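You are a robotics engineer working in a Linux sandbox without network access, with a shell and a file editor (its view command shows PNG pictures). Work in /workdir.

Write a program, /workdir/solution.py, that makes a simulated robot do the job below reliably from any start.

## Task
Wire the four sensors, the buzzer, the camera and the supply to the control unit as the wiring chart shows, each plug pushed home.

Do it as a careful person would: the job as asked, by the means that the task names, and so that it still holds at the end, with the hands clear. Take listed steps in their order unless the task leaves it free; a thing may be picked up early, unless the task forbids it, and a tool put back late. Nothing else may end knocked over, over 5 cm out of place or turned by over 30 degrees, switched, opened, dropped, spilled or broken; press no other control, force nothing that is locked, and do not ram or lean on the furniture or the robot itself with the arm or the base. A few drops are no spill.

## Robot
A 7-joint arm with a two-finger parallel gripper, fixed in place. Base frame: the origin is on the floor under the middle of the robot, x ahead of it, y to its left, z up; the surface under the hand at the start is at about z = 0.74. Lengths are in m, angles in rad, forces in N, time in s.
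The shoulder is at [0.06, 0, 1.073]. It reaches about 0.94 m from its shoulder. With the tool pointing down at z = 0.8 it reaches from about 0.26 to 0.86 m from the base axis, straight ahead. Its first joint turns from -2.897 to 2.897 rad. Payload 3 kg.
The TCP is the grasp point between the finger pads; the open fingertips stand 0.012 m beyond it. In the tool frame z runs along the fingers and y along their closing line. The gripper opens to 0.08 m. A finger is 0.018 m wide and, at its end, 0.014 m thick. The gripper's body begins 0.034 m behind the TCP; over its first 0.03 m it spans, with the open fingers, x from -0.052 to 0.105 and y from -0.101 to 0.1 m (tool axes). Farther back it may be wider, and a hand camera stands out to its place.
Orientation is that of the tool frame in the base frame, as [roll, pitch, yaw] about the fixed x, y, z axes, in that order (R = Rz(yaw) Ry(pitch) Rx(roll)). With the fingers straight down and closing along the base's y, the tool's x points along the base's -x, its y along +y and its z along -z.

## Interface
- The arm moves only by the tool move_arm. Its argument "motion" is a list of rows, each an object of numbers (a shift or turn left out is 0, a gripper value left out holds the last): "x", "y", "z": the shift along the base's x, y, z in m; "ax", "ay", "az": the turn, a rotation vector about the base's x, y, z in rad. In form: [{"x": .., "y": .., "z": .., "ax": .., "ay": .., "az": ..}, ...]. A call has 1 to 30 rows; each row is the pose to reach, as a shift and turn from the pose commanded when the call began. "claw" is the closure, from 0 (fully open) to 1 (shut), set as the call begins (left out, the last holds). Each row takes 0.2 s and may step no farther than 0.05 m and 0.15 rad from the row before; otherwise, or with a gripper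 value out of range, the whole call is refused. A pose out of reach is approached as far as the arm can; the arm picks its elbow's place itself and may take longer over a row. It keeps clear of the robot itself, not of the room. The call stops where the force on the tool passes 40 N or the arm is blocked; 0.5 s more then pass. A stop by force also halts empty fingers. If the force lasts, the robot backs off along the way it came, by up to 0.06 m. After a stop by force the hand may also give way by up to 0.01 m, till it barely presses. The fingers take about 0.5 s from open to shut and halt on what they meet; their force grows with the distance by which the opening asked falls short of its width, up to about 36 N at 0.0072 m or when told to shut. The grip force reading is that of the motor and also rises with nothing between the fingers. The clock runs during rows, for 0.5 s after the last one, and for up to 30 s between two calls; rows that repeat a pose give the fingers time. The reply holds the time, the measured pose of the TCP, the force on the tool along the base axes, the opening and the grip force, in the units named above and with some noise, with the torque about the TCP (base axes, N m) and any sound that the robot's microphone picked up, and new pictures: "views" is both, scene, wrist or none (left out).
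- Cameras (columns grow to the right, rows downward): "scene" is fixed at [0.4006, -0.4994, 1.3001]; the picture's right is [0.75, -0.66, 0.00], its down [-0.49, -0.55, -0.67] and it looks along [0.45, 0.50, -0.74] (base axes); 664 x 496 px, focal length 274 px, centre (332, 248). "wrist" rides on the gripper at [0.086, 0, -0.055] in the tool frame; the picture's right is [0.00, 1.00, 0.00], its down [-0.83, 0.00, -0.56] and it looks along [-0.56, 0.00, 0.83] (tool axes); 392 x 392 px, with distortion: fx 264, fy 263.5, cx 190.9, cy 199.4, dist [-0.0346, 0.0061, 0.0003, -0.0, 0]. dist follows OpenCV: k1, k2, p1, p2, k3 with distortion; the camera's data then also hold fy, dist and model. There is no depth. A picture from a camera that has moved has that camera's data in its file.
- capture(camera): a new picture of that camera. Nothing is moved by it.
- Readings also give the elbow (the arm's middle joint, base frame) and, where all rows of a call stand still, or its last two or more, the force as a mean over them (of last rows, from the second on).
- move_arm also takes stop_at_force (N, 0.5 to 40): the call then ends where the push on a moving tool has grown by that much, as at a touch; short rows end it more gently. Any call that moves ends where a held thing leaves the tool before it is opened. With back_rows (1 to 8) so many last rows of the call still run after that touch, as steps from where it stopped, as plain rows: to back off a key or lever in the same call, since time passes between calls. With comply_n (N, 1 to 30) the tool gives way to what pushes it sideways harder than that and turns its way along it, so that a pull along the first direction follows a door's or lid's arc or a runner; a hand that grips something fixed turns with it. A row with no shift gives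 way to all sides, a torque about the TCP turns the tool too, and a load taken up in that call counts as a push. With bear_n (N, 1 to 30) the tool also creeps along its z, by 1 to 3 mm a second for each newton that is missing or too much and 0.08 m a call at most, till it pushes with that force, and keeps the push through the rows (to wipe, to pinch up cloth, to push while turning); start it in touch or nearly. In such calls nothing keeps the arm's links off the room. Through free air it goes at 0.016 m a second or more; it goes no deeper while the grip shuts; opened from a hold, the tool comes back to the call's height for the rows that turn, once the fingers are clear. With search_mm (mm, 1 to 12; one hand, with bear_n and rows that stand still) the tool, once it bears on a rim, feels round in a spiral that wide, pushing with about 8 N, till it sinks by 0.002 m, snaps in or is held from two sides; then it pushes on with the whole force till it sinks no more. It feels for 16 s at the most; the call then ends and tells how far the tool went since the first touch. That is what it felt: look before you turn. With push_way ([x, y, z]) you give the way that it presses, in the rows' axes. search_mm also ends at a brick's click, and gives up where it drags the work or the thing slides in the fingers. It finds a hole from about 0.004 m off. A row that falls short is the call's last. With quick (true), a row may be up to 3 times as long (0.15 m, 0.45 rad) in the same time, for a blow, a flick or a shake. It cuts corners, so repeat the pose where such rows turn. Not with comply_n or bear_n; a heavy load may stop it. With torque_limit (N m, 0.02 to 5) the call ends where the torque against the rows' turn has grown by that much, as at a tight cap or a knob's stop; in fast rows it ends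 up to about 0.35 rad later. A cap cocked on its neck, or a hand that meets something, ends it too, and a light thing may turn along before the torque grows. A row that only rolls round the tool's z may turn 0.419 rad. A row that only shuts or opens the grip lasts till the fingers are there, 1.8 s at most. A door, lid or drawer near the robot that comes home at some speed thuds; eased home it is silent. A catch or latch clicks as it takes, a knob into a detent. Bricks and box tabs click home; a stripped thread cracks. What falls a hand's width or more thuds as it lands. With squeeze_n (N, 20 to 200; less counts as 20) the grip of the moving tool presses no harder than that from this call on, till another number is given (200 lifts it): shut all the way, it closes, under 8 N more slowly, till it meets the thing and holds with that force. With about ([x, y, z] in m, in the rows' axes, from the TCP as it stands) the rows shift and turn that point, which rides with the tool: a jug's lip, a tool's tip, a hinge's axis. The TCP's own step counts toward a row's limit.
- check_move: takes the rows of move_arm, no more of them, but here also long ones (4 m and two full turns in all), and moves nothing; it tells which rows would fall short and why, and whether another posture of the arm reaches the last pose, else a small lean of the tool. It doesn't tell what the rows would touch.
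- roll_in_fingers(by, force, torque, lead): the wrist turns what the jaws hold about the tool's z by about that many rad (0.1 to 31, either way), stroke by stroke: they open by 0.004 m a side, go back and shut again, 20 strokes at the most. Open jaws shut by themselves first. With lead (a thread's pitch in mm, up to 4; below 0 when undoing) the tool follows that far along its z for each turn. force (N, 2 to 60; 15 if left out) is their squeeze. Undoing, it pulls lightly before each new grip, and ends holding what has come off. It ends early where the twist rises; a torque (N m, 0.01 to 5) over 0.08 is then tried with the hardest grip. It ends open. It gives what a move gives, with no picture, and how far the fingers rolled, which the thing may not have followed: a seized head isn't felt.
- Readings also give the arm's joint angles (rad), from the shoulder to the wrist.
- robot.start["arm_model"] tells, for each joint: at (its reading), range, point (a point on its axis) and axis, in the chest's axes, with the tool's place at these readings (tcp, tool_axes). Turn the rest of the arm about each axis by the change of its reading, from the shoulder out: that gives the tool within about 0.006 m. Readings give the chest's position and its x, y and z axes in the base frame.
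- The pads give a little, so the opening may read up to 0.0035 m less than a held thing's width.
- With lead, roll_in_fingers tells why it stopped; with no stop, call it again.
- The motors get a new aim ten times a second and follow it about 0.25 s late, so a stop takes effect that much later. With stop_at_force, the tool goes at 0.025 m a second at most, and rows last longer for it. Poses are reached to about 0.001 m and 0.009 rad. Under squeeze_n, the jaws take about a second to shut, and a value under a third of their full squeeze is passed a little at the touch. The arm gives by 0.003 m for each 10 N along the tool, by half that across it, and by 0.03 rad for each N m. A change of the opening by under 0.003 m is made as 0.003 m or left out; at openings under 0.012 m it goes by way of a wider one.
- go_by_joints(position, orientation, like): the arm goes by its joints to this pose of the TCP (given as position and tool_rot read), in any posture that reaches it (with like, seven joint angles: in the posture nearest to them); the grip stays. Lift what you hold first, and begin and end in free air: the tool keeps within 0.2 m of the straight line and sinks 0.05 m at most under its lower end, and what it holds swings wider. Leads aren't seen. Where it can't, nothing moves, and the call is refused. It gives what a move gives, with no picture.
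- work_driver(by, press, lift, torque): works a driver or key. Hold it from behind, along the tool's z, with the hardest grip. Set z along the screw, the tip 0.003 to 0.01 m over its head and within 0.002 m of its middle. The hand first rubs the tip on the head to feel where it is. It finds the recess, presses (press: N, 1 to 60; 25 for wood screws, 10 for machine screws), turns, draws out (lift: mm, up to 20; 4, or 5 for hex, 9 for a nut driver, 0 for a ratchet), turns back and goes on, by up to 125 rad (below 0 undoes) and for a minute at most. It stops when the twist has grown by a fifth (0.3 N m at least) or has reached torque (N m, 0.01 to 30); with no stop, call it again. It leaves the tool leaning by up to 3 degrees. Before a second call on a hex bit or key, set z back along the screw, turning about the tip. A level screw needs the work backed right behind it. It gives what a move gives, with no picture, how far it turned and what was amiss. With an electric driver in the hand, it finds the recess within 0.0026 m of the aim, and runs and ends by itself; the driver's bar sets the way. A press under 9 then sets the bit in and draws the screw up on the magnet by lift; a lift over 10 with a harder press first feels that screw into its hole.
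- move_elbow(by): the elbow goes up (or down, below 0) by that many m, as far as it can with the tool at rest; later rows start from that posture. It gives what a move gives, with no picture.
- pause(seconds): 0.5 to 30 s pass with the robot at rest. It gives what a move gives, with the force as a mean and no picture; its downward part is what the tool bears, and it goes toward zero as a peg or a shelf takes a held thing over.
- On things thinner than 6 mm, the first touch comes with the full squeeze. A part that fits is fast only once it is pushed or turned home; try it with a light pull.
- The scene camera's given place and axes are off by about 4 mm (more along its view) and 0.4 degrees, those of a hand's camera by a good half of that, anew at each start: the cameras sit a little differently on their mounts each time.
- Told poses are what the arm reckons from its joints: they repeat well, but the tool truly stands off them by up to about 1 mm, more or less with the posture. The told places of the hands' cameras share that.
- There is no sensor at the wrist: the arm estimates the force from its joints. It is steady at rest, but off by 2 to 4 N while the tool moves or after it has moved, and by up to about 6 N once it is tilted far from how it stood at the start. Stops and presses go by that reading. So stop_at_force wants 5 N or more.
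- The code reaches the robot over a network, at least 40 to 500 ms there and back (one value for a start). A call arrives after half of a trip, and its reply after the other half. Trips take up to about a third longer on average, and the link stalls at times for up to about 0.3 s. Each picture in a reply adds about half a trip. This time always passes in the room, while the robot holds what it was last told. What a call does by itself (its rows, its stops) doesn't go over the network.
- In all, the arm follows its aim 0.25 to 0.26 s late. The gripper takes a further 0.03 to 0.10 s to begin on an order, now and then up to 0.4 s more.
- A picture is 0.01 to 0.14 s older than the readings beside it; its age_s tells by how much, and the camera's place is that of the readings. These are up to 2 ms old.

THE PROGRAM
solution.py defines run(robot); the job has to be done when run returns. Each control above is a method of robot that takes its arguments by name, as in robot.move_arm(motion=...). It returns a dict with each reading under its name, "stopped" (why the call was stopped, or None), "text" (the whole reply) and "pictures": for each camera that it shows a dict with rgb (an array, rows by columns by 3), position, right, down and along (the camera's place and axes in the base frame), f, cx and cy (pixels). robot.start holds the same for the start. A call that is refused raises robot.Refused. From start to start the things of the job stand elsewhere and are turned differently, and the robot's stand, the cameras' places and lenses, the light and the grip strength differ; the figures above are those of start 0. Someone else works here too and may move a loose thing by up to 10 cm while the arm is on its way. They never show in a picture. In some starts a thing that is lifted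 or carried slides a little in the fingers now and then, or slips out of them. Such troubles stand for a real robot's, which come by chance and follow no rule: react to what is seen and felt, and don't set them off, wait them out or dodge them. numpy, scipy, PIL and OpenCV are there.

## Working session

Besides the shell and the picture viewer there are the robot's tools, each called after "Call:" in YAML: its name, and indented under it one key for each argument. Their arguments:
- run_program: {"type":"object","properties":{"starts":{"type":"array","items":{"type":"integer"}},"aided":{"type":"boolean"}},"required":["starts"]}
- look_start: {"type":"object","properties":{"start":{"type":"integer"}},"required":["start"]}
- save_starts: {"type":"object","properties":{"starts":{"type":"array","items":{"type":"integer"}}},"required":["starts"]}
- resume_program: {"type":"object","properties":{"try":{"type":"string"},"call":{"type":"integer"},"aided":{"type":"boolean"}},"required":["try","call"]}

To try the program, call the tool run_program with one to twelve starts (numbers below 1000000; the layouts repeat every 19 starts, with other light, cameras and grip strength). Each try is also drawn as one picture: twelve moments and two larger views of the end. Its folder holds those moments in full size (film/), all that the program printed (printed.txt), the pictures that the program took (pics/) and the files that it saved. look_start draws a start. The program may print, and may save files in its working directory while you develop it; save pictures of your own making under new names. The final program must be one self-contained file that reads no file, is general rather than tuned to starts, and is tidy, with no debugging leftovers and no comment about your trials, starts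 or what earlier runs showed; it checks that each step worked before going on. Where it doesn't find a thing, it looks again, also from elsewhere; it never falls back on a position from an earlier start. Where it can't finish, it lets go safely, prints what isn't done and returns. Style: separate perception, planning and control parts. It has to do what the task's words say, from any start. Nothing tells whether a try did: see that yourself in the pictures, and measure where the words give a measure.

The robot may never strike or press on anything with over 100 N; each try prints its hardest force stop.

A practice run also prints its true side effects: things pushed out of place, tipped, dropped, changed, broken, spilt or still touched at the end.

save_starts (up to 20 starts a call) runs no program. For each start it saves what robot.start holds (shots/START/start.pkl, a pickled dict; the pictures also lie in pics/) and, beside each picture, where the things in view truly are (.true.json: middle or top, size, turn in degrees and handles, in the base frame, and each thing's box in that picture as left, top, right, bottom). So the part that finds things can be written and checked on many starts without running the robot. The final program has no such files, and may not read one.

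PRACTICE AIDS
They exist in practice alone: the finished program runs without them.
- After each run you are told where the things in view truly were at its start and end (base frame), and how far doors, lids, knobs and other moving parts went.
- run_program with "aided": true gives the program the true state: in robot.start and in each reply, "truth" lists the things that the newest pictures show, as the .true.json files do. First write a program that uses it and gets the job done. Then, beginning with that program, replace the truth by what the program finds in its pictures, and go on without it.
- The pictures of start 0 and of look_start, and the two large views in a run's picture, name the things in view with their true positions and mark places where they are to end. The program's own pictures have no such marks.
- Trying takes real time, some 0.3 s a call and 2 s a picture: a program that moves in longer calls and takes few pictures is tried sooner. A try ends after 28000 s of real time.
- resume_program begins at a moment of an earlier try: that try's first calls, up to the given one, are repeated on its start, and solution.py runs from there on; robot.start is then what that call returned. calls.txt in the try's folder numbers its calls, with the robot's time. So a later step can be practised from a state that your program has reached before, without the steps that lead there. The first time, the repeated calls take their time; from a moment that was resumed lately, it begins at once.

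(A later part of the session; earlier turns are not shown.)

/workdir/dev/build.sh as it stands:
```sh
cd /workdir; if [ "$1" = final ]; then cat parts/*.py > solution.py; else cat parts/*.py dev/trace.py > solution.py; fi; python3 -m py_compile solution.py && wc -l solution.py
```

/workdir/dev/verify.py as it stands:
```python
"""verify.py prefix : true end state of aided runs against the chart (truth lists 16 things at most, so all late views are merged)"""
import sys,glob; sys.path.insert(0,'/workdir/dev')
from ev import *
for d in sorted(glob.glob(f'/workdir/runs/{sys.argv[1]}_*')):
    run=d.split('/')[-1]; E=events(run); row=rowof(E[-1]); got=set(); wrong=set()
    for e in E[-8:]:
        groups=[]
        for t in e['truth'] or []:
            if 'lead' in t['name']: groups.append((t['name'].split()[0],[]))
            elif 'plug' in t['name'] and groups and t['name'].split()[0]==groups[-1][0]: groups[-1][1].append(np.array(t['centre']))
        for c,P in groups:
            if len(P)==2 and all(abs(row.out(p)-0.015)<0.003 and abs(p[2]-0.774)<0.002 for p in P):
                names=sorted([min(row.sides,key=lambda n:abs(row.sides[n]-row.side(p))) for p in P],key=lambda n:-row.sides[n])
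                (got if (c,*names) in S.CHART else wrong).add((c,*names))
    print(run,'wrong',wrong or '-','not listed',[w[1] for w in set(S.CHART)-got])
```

View /workdir/tmp/a.png

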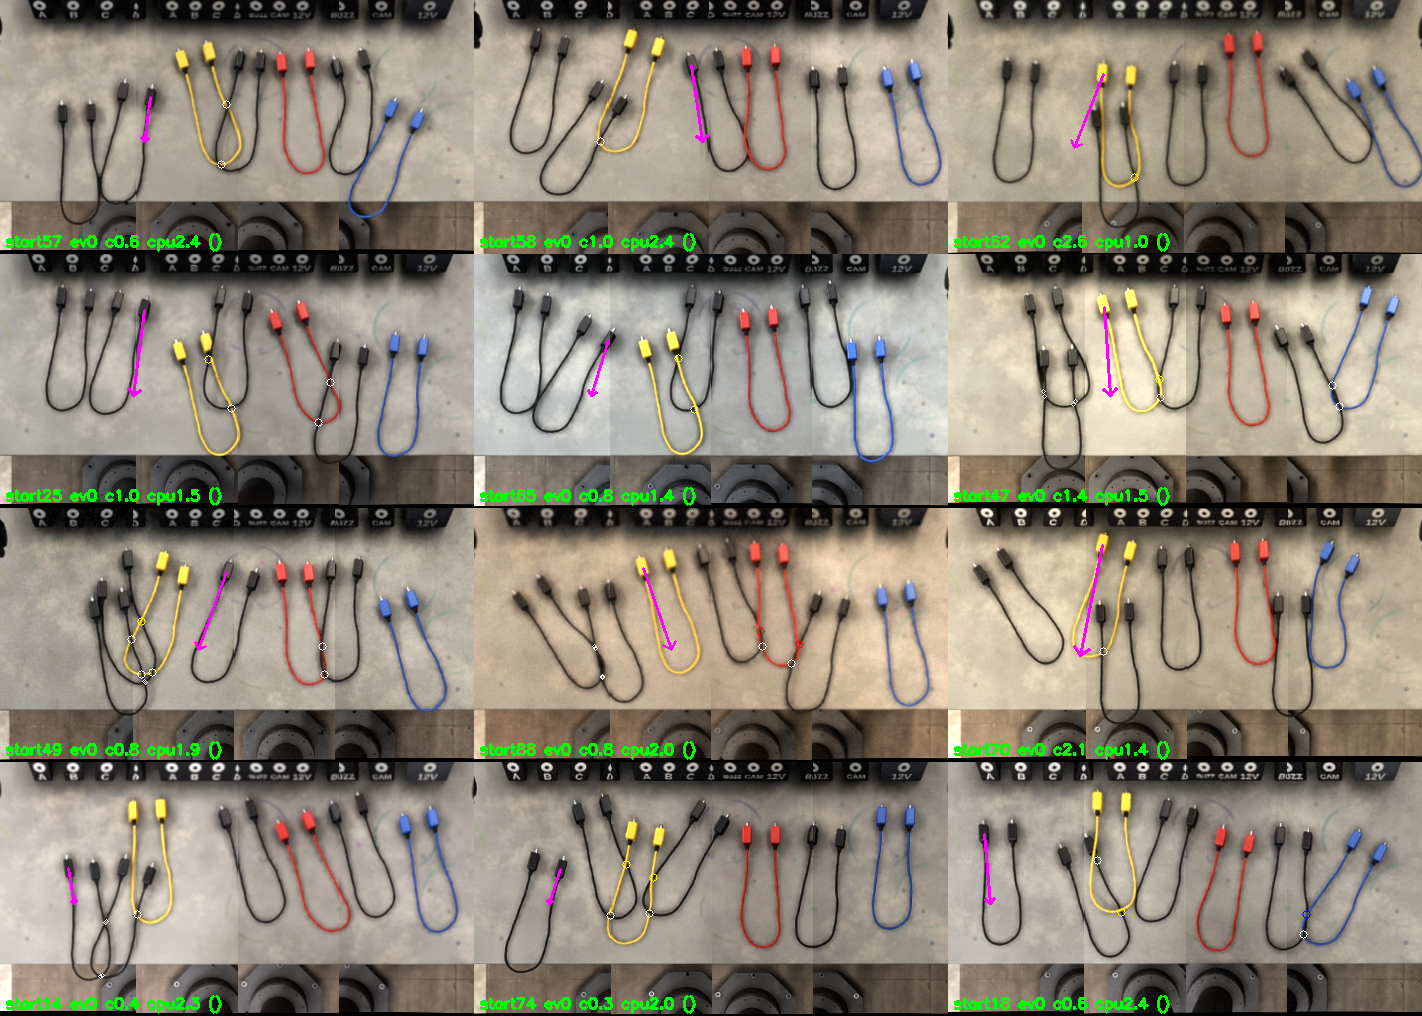

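Call:
run_program:
  starts: [76,77,81,82,84,85,87,107,89,90,93,94]
  aided: true

```text
start 76: the program ran to its end; ended at 1586 s after 653 calls; force stops 0; side effects: none; picture: runs/022_start76/film.png
truly, at the start (base frame, m): black lead middle [0.422, 0.221, 0.743]; black plug middle [0.538, 0.25, 0.748], turned -88.0 degrees; black plug middle [0.54, 0.2, 0.748], turned -88.0 degrees; black lead middle [0.457, 0.141, 0.743]; black plug middle [0.576, 0.144, 0.748], turned -101.0 degrees; black plug middle [0.567, 0.095, 0.748], turned -101.0 degrees; black lead middle [0.516, -0.063, 0.745]; black plug middle [0.632, -0.064, 0.748], turned -102.0 degrees; black plug middle [0.629, -0.101, 0.748], turned -95.0 degrees; black lead middle [0.512, -0.265, 0.743]; black plug middle [0.619, -0.238, 0.748], turned -73.0 degrees; black plug middle [0.634, -0.285, 0.748], turned -73.0 degrees; blue lead middle [0.429, -0.31, 0.743]; blue plug middle [0.546, -0.333, 0.748], turned -113.0 degrees; blue plug middle [0.526, -0.379, 0.748], turned -113.0 degrees; yellow lead middle [0.527, -0.019, 0.743]
truly, at the end (base frame, m): black lead middle [0.594, 0.172, 0.755]; black plug middle [0.695, 0.285, 0.774], turned -90.0 degrees; black lead middle [0.597, 0.089, 0.758]; black plug middle [0.694, -0.022, 0.774], turned -91.0 degrees; black plug middle [0.695, 0.175, 0.774], turned 90.0 degrees; black lead middle [0.611, 0.053, 0.758]; black plug middle [0.695, -0.06, 0.774], turned -90.0 degrees; black plug middle [0.695, 0.12, 0.774], turned -90.0 degrees; black lead middle [0.591, 0.124, 0.755]; black plug middle [0.695, 0.23, 0.774], turned -89.0 degrees
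All fourteen plugs are home.

start 77: the program ran to its end; ended at 1514 s after 653 calls; force stops 0; side effects: none; picture: runs/022_start77/film.png
truly, at the start (base frame, m): black lead middle [0.208, 0.637, 0.743]; black lead middle [0.199, 0.531, 0.744]; black plug middle [0.307, 0.582, 0.748], turned -77.0 degrees; black plug middle [0.318, 0.533, 0.748], turned -76.0 degrees; black lead middle [0.421, 0.379, 0.743]; black plug middle [0.459, 0.495, 0.748], turned -28.0 degrees; black plug middle [0.499, 0.465, 0.748], turned -33.0 degrees; black lead middle [0.54, 0.217, 0.743]; black plug middle [0.595, 0.322, 0.748], turned -40.0 degrees; black plug middle [0.634, 0.29, 0.748], turned -40.0 degrees; blue lead middle [0.648, 0.119, 0.743]; blue plug middle [0.687, 0.232, 0.748], turned -31.0 degrees; blue plug middle [0.73, 0.206, 0.748], turned -31.0 degrees; yellow lead middle [0.322, 0.524, 0.743]; yellow plug middle [0.413, 0.601, 0.748], turned -62.0 degrees; yellow plug middle [0.437, 0.557, 0.748], turned -62.0 degrees
truly, at the end (base frame, m): black lead middle [0.3, 0.61, 0.758]; black plug middle [0.29, 0.763, 0.774], turned -44.0 degrees; black lead middle [0.33, 0.577, 0.754]; black plug middle [0.329, 0.724, 0.774], turned -44.0 degrees; black lead middle [0.394, 0.507, 0.756]; black plug middle [0.406, 0.646, 0.775], turned -45.0 degrees; black plug middle [0.533, 0.519, 0.774], turned -45.0 degrees; black lead middle [0.363, 0.541, 0.754]; black plug middle [0.368, 0.685, 0.774], turned -44.0 degrees; black plug middle [0.506, 0.546, 0.774], turned -46.0 degrees; blue lead middle [0.534, 0.363, 0.753]; blue plug middle [0.666, 0.387, 0.774], turned -45.0 degrees; yellow lead middle [0.589, 0.316, 0.761]; yellow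 plug middle [0.715, 0.338, 0.774], turned -45.0 degrees; red lead middle [0.629, 0.287, 0.768]; red plug middle [0.771, 0.282, 0.774], turned 136.0 degrees
All fourteen plugs are home.

start 81: the program ran to its end; ended at 1383 s after 593 calls; force stops 0; side effects: none; picture: runs/022_start81/film.png
truly, at the start (base frame, m): black lead middle [0.145, 0.557, 0.743]; black plug middle [0.219, 0.65, 0.748], turned -51.0 degrees; black plug middle [0.251, 0.612, 0.748], turned -51.0 degrees; black lead middle [0.217, 0.372, 0.743]; black plug middle [0.271, 0.478, 0.748], turned -39.0 degrees; black plug middle [0.31, 0.447, 0.748], turned -39.0 degrees; black lead middle [0.358, 0.338, 0.743]; black plug middle [0.424, 0.436, 0.748], turned -46.0 degrees; black plug middle [0.459, 0.4, 0.748], turned -46.0 degrees; black lead middle [0.571, 0.17, 0.743]; black plug middle [0.563, 0.289, 0.748], turned -8.0 degrees; black plug middle [0.612, 0.282, 0.748], turned -8.0 degrees; blue lead middle [0.615, 0.072, 0.743]; blue plug middle [0.63, 0.191, 0.748], turned -16.0 degrees; blue plug middle [0.676, 0.174, 0.748], turned -20.0 degrees; yellow lead middle [0.272, 0.422, 0.744]
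truly, at the end (base frame, m): black lead middle [0.263, 0.577, 0.754]; black plug middle [0.254, 0.728, 0.774], turned -44.0 degrees; black plug middle [0.417, 0.565, 0.774], turned -46.0 degrees; black lead middle [0.296, 0.54, 0.754]; black plug middle [0.293, 0.689, 0.774], turned -44.0 degrees; black plug middle [0.444, 0.538, 0.774], turned -46.0 degrees; black lead middle [0.36, 0.47, 0.755]; black plug middle [0.371, 0.611, 0.774], turned -45.0 degrees; black plug middle [0.498, 0.484, 0.774], turned -45.0 degrees; black lead middle [0.327, 0.52, 0.757]; black plug middle [0.471, 0.511, 0.774], turned -45.0 degrees; black plug middle [0.332, 0.65, 0.775], turned -45.0 degrees; blue lead middle [0.499, 0.326, 0.753]; blue plug middle [0.525, 0.457, 0.774], turned -45.0 degrees; blue plug middle [0.63, 0.352, 0.774], turned -45.0 degrees; yellow lead middle [0.544, 0.286, 0.756]
All fourteen plugs are home.

start 82: the program ran to its end; ended at 1728 s after 682 calls; force stops 0; side effects: none; picture: runs/022_start82/film.png
truly, at the start (base frame, m): black lead middle [0.492, 0.24, 0.743]; black plug middle [0.61, 0.251, 0.748], turned -97.0 degrees; black plug middle [0.604, 0.201, 0.748], turned -97.0 degrees; black lead middle [0.484, 0.157, 0.743]; black plug middle [0.603, 0.153, 0.748], turned -104.0 degrees; black plug middle [0.591, 0.104, 0.748], turned -104.0 degrees; black lead middle [0.491, -0.041, 0.749]; black plug middle [0.61, -0.029, 0.748], turned -99.0 degrees; black plug middle [0.601, -0.079, 0.748], turned -99.0 degrees; black lead middle [0.397, -0.239, 0.744]; black plug middle [0.516, -0.234, 0.748], turned -101.0 degrees; black plug middle [0.507, -0.284, 0.748], turned -100.0 degrees; blue lead middle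 [0.41, -0.349, 0.743]; blue plug middle [0.529, -0.339, 0.748], turned -97.0 degrees; blue plug middle [0.523, -0.389, 0.748], turned -97.0 degrees; yellow lead middle [0.412, -0.017, 0.743]
truly, at the end (base frame, m): black lead middle [0.544, 0.17, 0.754]; black plug middle [0.644, 0.285, 0.774], turned -89.0 degrees; black plug middle [0.645, 0.055, 0.774], turned -91.0 degrees; black lead middle [0.552, 0.099, 0.767]; black plug middle [0.645, -0.022, 0.774], turned -90.0 degrees; black plug middle [0.644, 0.175, 0.775], turned -170.0 degrees; black lead middle [0.537, 0.024, 0.754]; black plug middle [0.645, 0.12, 0.774], turned -90.0 degrees; black plug middle [0.644, -0.06, 0.774], turned -91.0 degrees; black lead middle [0.541, 0.123, 0.755]; black plug middle [0.644, 0.23, 0.774], turned -90.0 degrees; black plug middle [0.645, 0.017, 0.774], turned -91.0 degrees; blue lead middle [0.534, -0.171, 0.752]; blue plug middle [0.645, -0.098, 0.774], turned -89.0 degrees; blue plug middle [0.645, -0.247, 0.774], turned -90.0 degrees; yellow lead middle [0.546, -0.24, 0.768]
All fourteen plugs are home.

start 84: the program ran to its end; ended at 1802 s after 779 calls; force stops 0; side effects: none; picture: runs/022_start84/film.png
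truly, at the start (base frame, m): black lead middle [0.15, 0.681, 0.743]; black lead middle [0.175, 0.6, 0.744]; black plug middle [0.28, 0.656, 0.748], turned -75.0 degrees; black plug middle [0.293, 0.608, 0.748], turned -77.0 degrees; black lead middle [0.368, 0.469, 0.743]; black plug middle [0.448, 0.557, 0.748], turned -53.0 degrees; black plug middle [0.477, 0.516, 0.748], turned -54.0 degrees; black lead middle [0.543, 0.306, 0.743]; black plug middle [0.591, 0.415, 0.748], turned -36.0 degrees; black plug middle [0.632, 0.385, 0.748], turned -36.0 degrees; blue lead middle [0.529, 0.183, 0.743]; blue plug middle [0.585, 0.288, 0.748], turned -40.0 degrees; blue plug middle [0.623, 0.256, 0.748], turned -40.0 degrees; yellow lead middle [0.293, 0.435, 0.744]; red lead middle [0.436, 0.352, 0.743]; red plug middle [0.488, 0.46, 0.748], turned -38.0 degrees
truly, at the end (base frame, m): black lead middle [0.265, 0.645, 0.756]; black plug middle [0.254, 0.799, 0.774], turned -45.0 degrees; black plug middle [0.417, 0.636, 0.774], turned -46.0 degrees; black lead middle [0.327, 0.577, 0.752]; black plug middle [0.332, 0.721, 0.774], turned -45.0 degrees; black plug middle [0.471, 0.582, 0.774], turned -45.0 degrees; black lead middle [0.409, 0.573, 0.753]; black plug middle [0.498, 0.555, 0.775], turned -45.0 degrees; black plug middle [0.371, 0.682, 0.774], turned -45.0 degrees; black lead middle [0.296, 0.611, 0.756]; black plug middle [0.293, 0.76, 0.774], turned -45.0 degrees; black plug middle [0.444, 0.608, 0.773], turned -45.0 degrees; blue lead middle [0.52, 0.392, 0.764]; blue plug middle [0.63, 0.423, 0.774], turned 134.0 degrees; blue plug middle [0.525, 0.528, 0.774], turned -44.0 degrees; yellow lead middle [0.562, 0.358, 0.769]
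All fourteen plugs are home.

start 85: the program ran to its end; ended at 1827 s after 683 calls; force stops 0; side effects: none; picture: runs/022_start85/film.png
truly, at the start (base frame, m): black lead middle [0.231, 0.388, 0.743]; black plug middle [0.292, 0.49, 0.748], turned -43.0 degrees; black plug middle [0.329, 0.457, 0.748], turned -43.0 degrees; black lead middle [0.305, 0.464, 0.745]; black plug middle [0.342, 0.576, 0.748], turned -33.0 degrees; black plug middle [0.384, 0.548, 0.748], turned -33.0 degrees; black lead middle [0.458, 0.313, 0.744]; black plug middle [0.532, 0.405, 0.748], turned -48.0 degrees; black plug middle [0.565, 0.368, 0.748], turned -49.0 degrees; black lead middle [0.586, 0.1, 0.744]; black plug middle [0.617, 0.219, 0.748], turned -21.0 degrees; black plug middle [0.653, 0.189, 0.748], turned -22.0 degrees; blue lead middle [0.68, 0.089, 0.743]; blue plug middle [0.772, 0.163, 0.748], turned -62.0 degrees; blue plug middle [0.795, 0.119, 0.748], turned -63.0 degrees; yellow lead middle [0.397, 0.367, 0.744]
truly, at the end (base frame, m): black lead middle [0.336, 0.513, 0.768]; black plug middle [0.488, 0.494, 0.775], turned -45.0 degrees; black plug middle [0.325, 0.657, 0.774], turned 136.0 degrees; black lead middle [0.424, 0.488, 0.765]; black plug middle [0.542, 0.44, 0.775], turned -45.0 degrees; black plug middle [0.403, 0.58, 0.774], turned -45.0 degrees; black lead middle [0.428, 0.401, 0.753]; black plug middle [0.442, 0.54, 0.774], turned -44.0 degrees; black plug middle [0.569, 0.413, 0.773], turned -46.0 degrees; black lead middle [0.368, 0.468, 0.756]; black plug middle [0.364, 0.618, 0.774], turned -44.0 degrees; black plug middle [0.515, 0.467, 0.774], turned -46.0 degrees; blue lead middle [0.631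, 0.299, 0.753]; blue plug middle [0.701, 0.281, 0.774], turned -47.0 degrees; blue plug middle [0.595, 0.387, 0.774], turned -46.0 degrees; yellow lead middle [0.625, 0.219, 0.77]
All fourteen plugs are home.

start 87: the program ran to its end; ended at 1818 s after 825 calls; force stops 0; side effects: none; picture: runs/022_start87/film.png
truly, at the start (base frame, m): black lead middle [0.113, 0.529, 0.745]; black plug middle [0.152, 0.639, 0.748], turned -35.0 degrees; black plug middle [0.2, 0.613, 0.749], turned -35.0 degrees; black lead middle [0.161, 0.559, 0.744]; black plug middle [0.186, 0.653, 0.748], turned -44.0 degrees; black plug middle [0.256, 0.659, 0.748], turned -38.0 degrees; black lead middle [0.273, 0.446, 0.743]; black plug middle [0.366, 0.52, 0.748], turned -64.0 degrees; black plug middle [0.388, 0.475, 0.748], turned -64.0 degrees; black lead middle [0.43, 0.298, 0.744]; black plug middle [0.499, 0.391, 0.748], turned -51.0 degrees; black plug middle [0.535, 0.358, 0.748], turned -53.0 degrees; blue lead middle [0.491, 0.159, 0.743]; blue plug middle [0.519, 0.275, 0.748], turned -26.0 degrees; blue plug middle [0.564, 0.253, 0.748], turned -26.0 degrees; yellow lead middle [0.2, 0.536, 0.744]
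truly, at the end (base frame, m): black lead middle [0.195, 0.645, 0.756]; black plug middle [0.184, 0.799, 0.774], turned -45.0 degrees; black plug middle [0.347, 0.636, 0.774], turned -46.0 degrees; black lead middle [0.34, 0.578, 0.753]; black plug middle [0.427, 0.555, 0.775], turned -45.0 degrees; black plug middle [0.3, 0.682, 0.774], turned -45.0 degrees; black lead middle [0.226, 0.61, 0.757]; black plug middle [0.223, 0.76, 0.774], turned -45.0 degrees; black plug middle [0.374, 0.609, 0.774], turned -45.0 degrees; black lead middle [0.256, 0.577, 0.753]; black plug middle [0.261, 0.72, 0.774], turned -44.0 degrees; black plug middle [0.4, 0.582, 0.774], turned -46.0 degrees; blue lead middle [0.429, 0.397, 0.754]; blue plug middle [0.455, 0.528, 0.774], turned -45.0 degrees; blue plug middle [0.56, 0.423, 0.774], turned -45.0 degrees; yellow lead middle [0.472, 0.358, 0.755]
All fourteen plugs are home.

start 107: the program ran to its end; ended at 1613 s after 681 calls; force stops 0; side effects: none; picture: runs/022_start107/film.png
truly, at the start (base frame, m): black lead middle [0.144, 0.553, 0.744]; black plug middle [0.138, 0.673, 0.748], turned -10.0 degrees; black plug middle [0.187, 0.663, 0.748], turned -12.0 degrees; black lead middle [0.187, 0.483, 0.744]; black plug middle [0.221, 0.598, 0.748], turned -30.0 degrees; black plug middle [0.263, 0.573, 0.748], turned -31.0 degrees; black lead middle [0.387, 0.384, 0.744]; black plug middle [0.422, 0.5, 0.748], turned -29.0 degrees; black plug middle [0.463, 0.472, 0.748], turned -30.0 degrees; black lead middle [0.419, 0.224, 0.745]; black plug middle [0.506, 0.3, 0.748], turned -65.0 degrees; black plug middle [0.535, 0.26, 0.748], turned -62.0 degrees; blue lead middle [0.549, 0.116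, 0.743]; blue plug middle [0.596, 0.225, 0.748], turned -36.0 degrees; blue plug middle [0.637, 0.195, 0.748], turned -36.0 degrees; yellow lead middle [0.297, 0.448, 0.743]
truly, at the end (base frame, m): black lead middle [0.228, 0.611, 0.758]; black plug middle [0.219, 0.763, 0.774], turned -45.0 degrees; black lead middle [0.334, 0.578, 0.757]; black plug middle [0.437, 0.545, 0.774], turned -42.0 degrees; black plug middle [0.297, 0.686, 0.774], turned -45.0 degrees; black lead middle [0.324, 0.507, 0.753]; black plug middle [0.336, 0.647, 0.774], turned -45.0 degrees; black plug middle [0.463, 0.519, 0.774], turned -46.0 degrees; black lead middle [0.26, 0.576, 0.756]; black plug middle [0.258, 0.724, 0.775], turned -45.0 degrees; blue plug middle [0.49, 0.492, 0.774], turned -45.0 degrees
All fourteen plugs are home.

start 89: the program ran to its end; ended at 1627 s after 629 calls; force stops 0; side effects: none; picture: runs/022_start89/film.png
truly, at the start (base frame, m): black lead middle [0.264, 0.497, 0.743]; black plug middle [0.261, 0.616, 0.748], turned -11.0 degrees; black plug middle [0.311, 0.606, 0.748], turned -11.0 degrees; black lead middle [0.303, 0.315, 0.744]; black plug middle [0.362, 0.419, 0.748], turned -42.0 degrees; black plug middle [0.399, 0.385, 0.748], turned -42.0 degrees; black lead middle [0.448, 0.307, 0.743]; black plug middle [0.506, 0.411, 0.748], turned -42.0 degrees; black plug middle [0.544, 0.377, 0.748], turned -42.0 degrees; black lead middle [0.531, 0.107, 0.743]; black plug middle [0.595, 0.207, 0.748], turned -44.0 degrees; black plug middle [0.63, 0.172, 0.748], turned -45.0 degrees; blue lead middle [0.635, 0.125, 0.743]; blue plug middle [0.722, 0.211, 0.748], turned -72.0 degrees; blue plug middle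 [0.737, 0.163, 0.748], turned -72.0 degrees; yellow lead middle [0.361, 0.422, 0.743]
truly, at the end (base frame, m): black lead middle [0.334, 0.512, 0.758]; black plug middle [0.488, 0.494, 0.774], turned -46.0 degrees; black plug middle [0.325, 0.657, 0.774], turned 135.0 degrees; black lead middle [0.368, 0.468, 0.754]; black plug middle [0.364, 0.618, 0.774], turned -44.0 degrees; black plug middle [0.515, 0.467, 0.774], turned -46.0 degrees; black lead middle [0.418, 0.44, 0.769]; black plug middle [0.542, 0.44, 0.775], turned 135.0 degrees; black plug middle [0.403, 0.58, 0.774], turned -45.0 degrees; black lead middle [0.43, 0.399, 0.756]; black plug middle [0.442, 0.541, 0.774], turned -45.0 degrees; black plug middle [0.568, 0.413, 0.775], turned -46.0 degrees; blue lead middle [0.584, 0.246, 0.753]; blue plug middle [0.596, 0.386, 0.774], turned -44.0 degrees; blue plug middle [0.701, 0.281, 0.774], turned -46.0 degrees; yellow lead middle [0.626, 0.228, 0.77]
All fourteen plugs are home.

start 90: the program ran to its end; ended at 1579 s after 657 calls; force stops 0; side effects: none; picture: runs/022_start90/film.png
truly, at the start (base frame, m): black lead middle [0.092, 0.521, 0.745]; black plug middle [0.151, 0.63, 0.748], turned -36.0 degrees; black plug middle [0.179, 0.593, 0.748], turned -36.0 degrees; black lead middle [0.128, 0.486, 0.744]; black plug middle [0.219, 0.563, 0.748], turned -57.0 degrees; black plug middle [0.242, 0.52, 0.748], turned -64.0 degrees; black lead middle [0.377, 0.381, 0.743]; black plug middle [0.408, 0.496, 0.748], turned -27.0 degrees; black plug middle [0.453, 0.473, 0.748], turned -27.0 degrees; black lead middle [0.521, 0.249, 0.743]; black plug middle [0.553, 0.364, 0.748], turned -27.0 degrees;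 black plug middle [0.597, 0.341, 0.748], turned -27.0 degrees; blue lead middle [0.585, 0.15, 0.743]; blue plug middle [0.626, 0.261, 0.748], turned -32.0 degrees; blue plug middle [0.668, 0.235, 0.748], turned -32.0 degrees; yellow lead middle [0.243, 0.516, 0.743]
truly, at the end (base frame, m): black lead middle [0.323, 0.506, 0.755]; black plug middle [0.336, 0.647, 0.774], turned -45.0 degrees; black plug middle [0.463, 0.52, 0.774], turned -46.0 degrees; black lead middle [0.23, 0.61, 0.754]; black plug middle [0.219, 0.763, 0.774], turned -44.0 degrees; black plug middle [0.382, 0.6, 0.774], turned -46.0 degrees; black lead middle [0.26, 0.576, 0.755]; black plug middle [0.258, 0.724, 0.774], turned -44.0 degrees; black plug middle [0.409, 0.573, 0.774], turned -46.0 degrees; black lead middle [0.292, 0.54, 0.755]; black plug middle [0.297, 0.685, 0.774], turned -44.0 degrees; black plug middle [0.436, 0.546, 0.774], turned -45.0 degrees; blue lead middle [0.477, 0.357, 0.765]; blue plug middle [0.595, 0.387, 0.774], turned 134.0 degrees; blue plug middle [0.49, 0.492, 0.774], turned -44.0 degrees; yellow lead middle [0.531, 0.319, 0.767]
All fourteen plugs are home.

start 93: the program ran to its end; ended at 1603 s after 717 calls; force stops 0; side effects: none; picture: runs/022_start93/film.png
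truly, at the start (base frame, m): black lead middle [0.094, 0.605, 0.743]; black plug middle [0.182, 0.685, 0.748], turned -60.0 degrees; black plug middle [0.207, 0.641, 0.748], turned -60.0 degrees; black lead middle [0.264, 0.574, 0.744]; black plug middle [0.298, 0.688, 0.748], turned -29.0 degrees; black plug middle [0.342, 0.664, 0.748], turned -29.0 degrees; black lead middle [0.344, 0.49, 0.744]; black plug middle [0.45, 0.542, 0.748], turned -76.0 degrees; black plug middle [0.464, 0.494, 0.748], turned -76.0 degrees; black lead middle [0.489, 0.277, 0.743]; black plug middle [0.566, 0.368, 0.748], turned -52.0 degrees; black plug middle [0.596, 0.328, 0.748], turned -52.0 degrees; blue lead middle [0.606, 0.207, 0.743]; blue plug middle [0.674, 0.305, 0.748], turned -47.0 degrees; blue plug middle [0.708, 0.268, 0.748], turned -47.0 degrees; yellow lead middle [0.259, 0.514, 0.744]
truly, at the end (base frame, m): black lead middle [0.36, 0.54, 0.756]; black plug middle [0.371, 0.682, 0.775], turned -45.0 degrees; black plug middle [0.498, 0.555, 0.774], turned -45.0 degrees; black lead middle [0.266, 0.645, 0.753]; black plug middle [0.254, 0.798, 0.774], turned -44.0 degrees; black plug middle [0.417, 0.635, 0.774], turned -46.0 degrees; black lead middle [0.334, 0.573, 0.759]; black plug middle [0.471, 0.582, 0.774], turned 135.0 degrees; black plug middle [0.332, 0.721, 0.774], turned -44.0 degrees; black lead middle [0.334, 0.644, 0.757]; black plug middle [0.444, 0.609, 0.774], turned -45.0 degrees; black plug middle [0.293, 0.76, 0.774], turned -45.0 degrees; blue lead middle [0.562, 0.438, 0.752]; blue plug middle [0.63, 0.423, 0.774], turned -45.0 degrees; blue plug middle [0.525, 0.528, 0.774], turned -45.0 degrees; yellow lead middle [0.542, 0.357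, 0.758]
All fourteen plugs are home.

start 94: the program ran to its end; ended at 1620 s after 712 calls; force stops 0; side effects: none; picture: runs/022_start94/film.png
truly, at the start (base frame, m): black lead middle [0.446, 0.318, 0.743]; black plug middle [0.562, 0.347, 0.748], turned -88.0 degrees; black plug middle [0.563, 0.297, 0.748], turned -88.0 degrees; black lead middle [0.422, 0.139, 0.743]; black plug middle [0.522, 0.205, 0.748], turned -69.0 degrees; black plug middle [0.54, 0.158, 0.748], turned -69.0 degrees; black lead middle [0.484, 0.033, 0.743]; black plug middle [0.603, 0.025, 0.748], turned -106.0 degrees; black plug middle [0.59, -0.023, 0.748], turned -106.0 degrees; black lead middle [0.437, -0.192, 0.744]; black plug middle [0.557, -0.177, 0.748], turned -95.0 degrees; black plug middle [0.548, -0.227, 0.748], turned -96.0 degrees; blue lead middle [0.437, -0.275, 0.744]; blue plug middle [0.55, -0.31, 0.748], turned -118.0 degrees; blue plug middle [0.528, -0.355, 0.748], turned -119.0 degrees; yellow lead middle [0.501, 0.119, 0.749]
truly, at the end (base frame, m): black lead middle [0.549, 0.174, 0.769]; black plug middle [0.645, 0.066, 0.774], turned -90.0 degrees; black plug middle [0.645, 0.28, 0.774], turned -92.0 degrees; black lead middle [0.547, 0.214, 0.759]; black plug middle [0.645, 0.104, 0.774], turned 90.0 degrees; black plug middle [0.644, 0.335, 0.774], turned -90.0 degrees; black lead middle [0.543, 0.13, 0.764]; black plug middle [0.645, 0.028, 0.774], turned -90.0 degrees; black plug middle [0.644, 0.226, 0.774], turned -83.0 degrees; black lead middle [0.543, 0.084, 0.77]; black plug middle [0.644, -0.01, 0.773], turned -90.0 degrees; black plug middle [0.645, 0.17, 0.774], turned 93.0 degrees; blue lead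 middle [0.534, -0.122, 0.756]; blue plug middle [0.645, -0.197, 0.774], turned 90.0 degrees; blue plug middle [0.644, -0.048, 0.774], turned 101.0 degrees; yellow lead middle [0.536, -0.178, 0.757]
All fourteen plugs are home.
```

```bash
cd /workdir; cp -r parts old/parts_v7; cat > dev/sum.sh <<'E'
for r in runs/$1_*; do echo ${r#runs/} steps $(grep -c "^STEP" $r/log.txt) fail $(grep -c FAIL $r/log.txt) thud $(grep -c thud $r/log.txt) pop $(grep -c pop $r/log.txt) $(grep "^ grasp" $r/log.txt | awk '{print $2}' | sort | uniq -c | tr '\n' ' ') order $(grep -E "^STEP|^RESULT" $r/log.txt | awk '/^STEP/{c=substr($7,1,3); sub(/bla/,"k",c)} /^RESULT/{if($4>n){printf "%s",substr(c,1,1)}; n=$4}'); done
E
sh dev/sum.sh 022; python3 dev/verify.py 022
```

```text
022_start107 steps 21 fail 0 thud 0 pop 0 1 cord 20 plug order kkkkkkkkbbyyrr
022_start76 steps 20 fail 0 thud 0 pop 0 20 plug order kkkkkkkkbbyyrr
022_start77 steps 20 fail 0 thud 0 pop 0 20 plug order kkkkkkkkbbyyrr
022_start81 steps 18 fail 0 thud 0 pop 0 18 plug order kkkkkkkkbbyyrr
022_start82 steps 21 fail 1 thud 0 pop 0 1 ends 20 plug order kkkkkkkkbbyyrr
022_start84 steps 22 fail 1 thud 0 pop 0 1 ends 20 plug 1 reversed order kkkkkkkkbbyyrr
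022_start85 steps 21 fail 0 thud 0 pop 0 1 ends 20 plug order kkkkkkkkbbyyrr
022_start87 steps 25 fail 0 thud 0 pop 0 2 cord 1 ends 22 plug order kkkkkkkkbbyyrr
022_start89 steps 19 fail 0 thud 0 pop 0 1 cord 18 plug order kkkkkkkkbbyyrr
022_start90 steps 20 fail 0 thud 0 pop 0 20 plug order kkkkkkkkbbyyrr
022_start93 steps 22 fail 0 thud 0 pop 0 1 ends 21 plug order kkkkkkkkbbyyrr
022_start94 steps 22 fail 0 thud 0 pop 0 1 cord 21 plug order kkkkkkkkbbyyrr
022_start107 wrong - not listed ['unit 12V', 'unit CAM']
022_start76 wrong - not listed ['unit 12V', 'unit CAM']
022_start77 wrong - not listed ['unit 12V', 'sensor A']
022_start81 wrong - not listed ['unit 12V', 'unit CAM']
022_start82 wrong - not listed ['unit 12V', 'unit CAM']
022_start84 wrong - not listed ['unit 12V', 'unit CAM']
022_start85 wrong - not listed ['unit 12V', 'unit CAM']
022_start87 wrong - not listed ['unit 12V', 'unit CAM']
022_start89 wrong - not listed ['unit 12V', 'unit CAM']
022_start90 wrong - not listed ['unit 12V', 'unit CAM']
022_start93 wrong - not listed ['unit 12V', 'unit CAM']
022_start94 wrong - not listed ['unit 12V', 'unit BUZZ']
```

```bash
cd /workdir; sh dev/build.sh final; awk 'length>120{print FILENAME":"FNR": "$0}' parts/*.py; python3 -m pyflakes solution.py 2>&1 | head; python3 - <<'E'
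import ast,re,collections
s=open('solution.py').read(); t=ast.parse(s)
names=[n.name for n in ast.walk(t) if isinstance(n,(ast.FunctionDef,ast.ClassDef))]+[n.id for n in ast.walk(t) if isinstance(n,ast.Name) and n.id.isupper()]
print('used once:',[n for n in set(names) if len(re.findall(r'\b'+n+r'\b',s))<2])
for f in ast.walk(t):
    if isinstance(f,ast.FunctionDef):
        st={n.id for n in ast.walk(f) if isinstance(n,ast.Name) and isinstance(n.ctx,ast.Store)}|{a.arg for a in f.args.args}
        ld={n.id for n in ast.walk(f) if isinstance(n,ast.Name) and isinstance(n.ctx,ast.Load)}
        if st-ld-{'_','self'}: print('unused in',f.name,st-ld-{'_','self'})
print('no docstring:',[n.name for n in ast.walk(t) if isinstance(n,(ast.FunctionDef,ast.ClassDef)) and not ast.get_docstring(n) and n.end_lineno-n.lineno>7])
E
grep -n -B3 -A3 "^# ------" solution.py | grep -c "^[0-9]*-$"; grep -n "^# [A-Z][a-z]*:\|^# The job" solution.py
```

```text
1636 solution.py
parts/40_cords.py:114:     return min([3.0 * sum(map(moved, lead.plugs, ends)) for other in earlier for ends in (other.plugs, other.plugs[::-1])],
parts/40_cords.py:124:     options.update({(i, i): (UNTRACED - 4, with_unseen_plug(plug, traces[i][0].curve())) for i, plug in enumerate(plugs)})
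parts/40_cords.py:141:     return [replace(options[key][1], doubt=float(np.exp((total - match(everything, count, key)[0]) / 3))) for key in keys]
parts/50_grasp.py:102:         blocked = room.volume((-0.036, 0.036), (shift - 0.01, shift + 0.01), position[2] - FINGER_TIP - row.table + 0.001)
parts/55_order.py:14:     """Take this plug of the lead to one of the sockets; without any, lay it aside at least `least_out` from the devices."""
parts/55_order.py:53:     return [plug for plug in other.plugs if row.out(plug.middle) < PARKING - 0.013 and within(loop, plug.middle) > -0.028]
parts/55_order.py:150:             under = crossings(cord[:2 * shapes.shape[2]:2], other.cords[0])[:, 0] if other in self.lying_on(step.lead) else []
parts/55_order.py:168:         outs, sides = lattice(np.arange(0.1, FARTHEST + 0.001, 0.01), row.side(plug.middle) + np.arange(-0.14, 0.141, 0.01)).T
parts/55_order.py:196:         for (socket, second), out, gap in itertools.product(itertools.permutations(sockets), np.arange(0.09, 0.21, 0.02),
parts/55_order.py:204:             landings = place + np.array([-0.01, 0.03])[:, None, None] * -ahead(row.heading) + [0 * UP, -0.03 * ahead(heading)]
parts/55_order.py:221:         effort = [sum(0.5 + 0.5 * self.hindrance(plug) + 3 * (PARKING - row.out(plug.middle)) + 3 * self.pinned(lead, plug)
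parts/70_eyes.py:31:                             for side, yaw in ((0.27, -20), (0.2, 20), (0.03, -25), (0.03, 25), (-0.18, -20), (-0.26, 20))]
parts/80_hands.py:75:         points = anchor.tail + tether * np.array([[-0.7, 0, 0.15], [-0.4, 0.15, 0.62], [-0.28, 0.55, 0.55], [-0.28, 0.5, 0]]) @ [
parts/80_hands.py:101:                 arm.move(*[(top - 0.02 * UP + swing * way, axes) for swing in (0.03, -0.03, 0.03, -0.03, 0)], step=0.048)
parts/90_job.py:92:         ways = [(socket, curve, hands.laying_path(grasp, curve)) for _, socket, curve in layout.layings(step.lead, step.sockets)
parts/90_job.py:103:         self.note_seated(step, socket, Plug(step.plug.colour, curve[0], np.arctan2(*(curve[0] - curve[1])[1::-1]), spread=0.1))
python3.13: No module named pyflakes
used once: []
unused in plug_candidates {'score'}
unused in carry {'grasp'}
no docstring: ['Plug', 'Grasp', 'Hands', '__init__', 'project', '__init__', '__init__', 'match', '__init__', '__init__', 'plug_second_end', 'lay_aside', 'finish']
30
18:# The job and the shapes of its parts (m)
62:# Perception: the camera
110:# Perception: the row of sockets
247:# Perception: plugs
478:# Perception: cords and whole leads
668:# Planning: the grip
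809:# Planning: the order of the work
1087:# Control: the arm
1230:# Control: looking
1296:# Control: picking, carrying and plugging
1455:# The job
```

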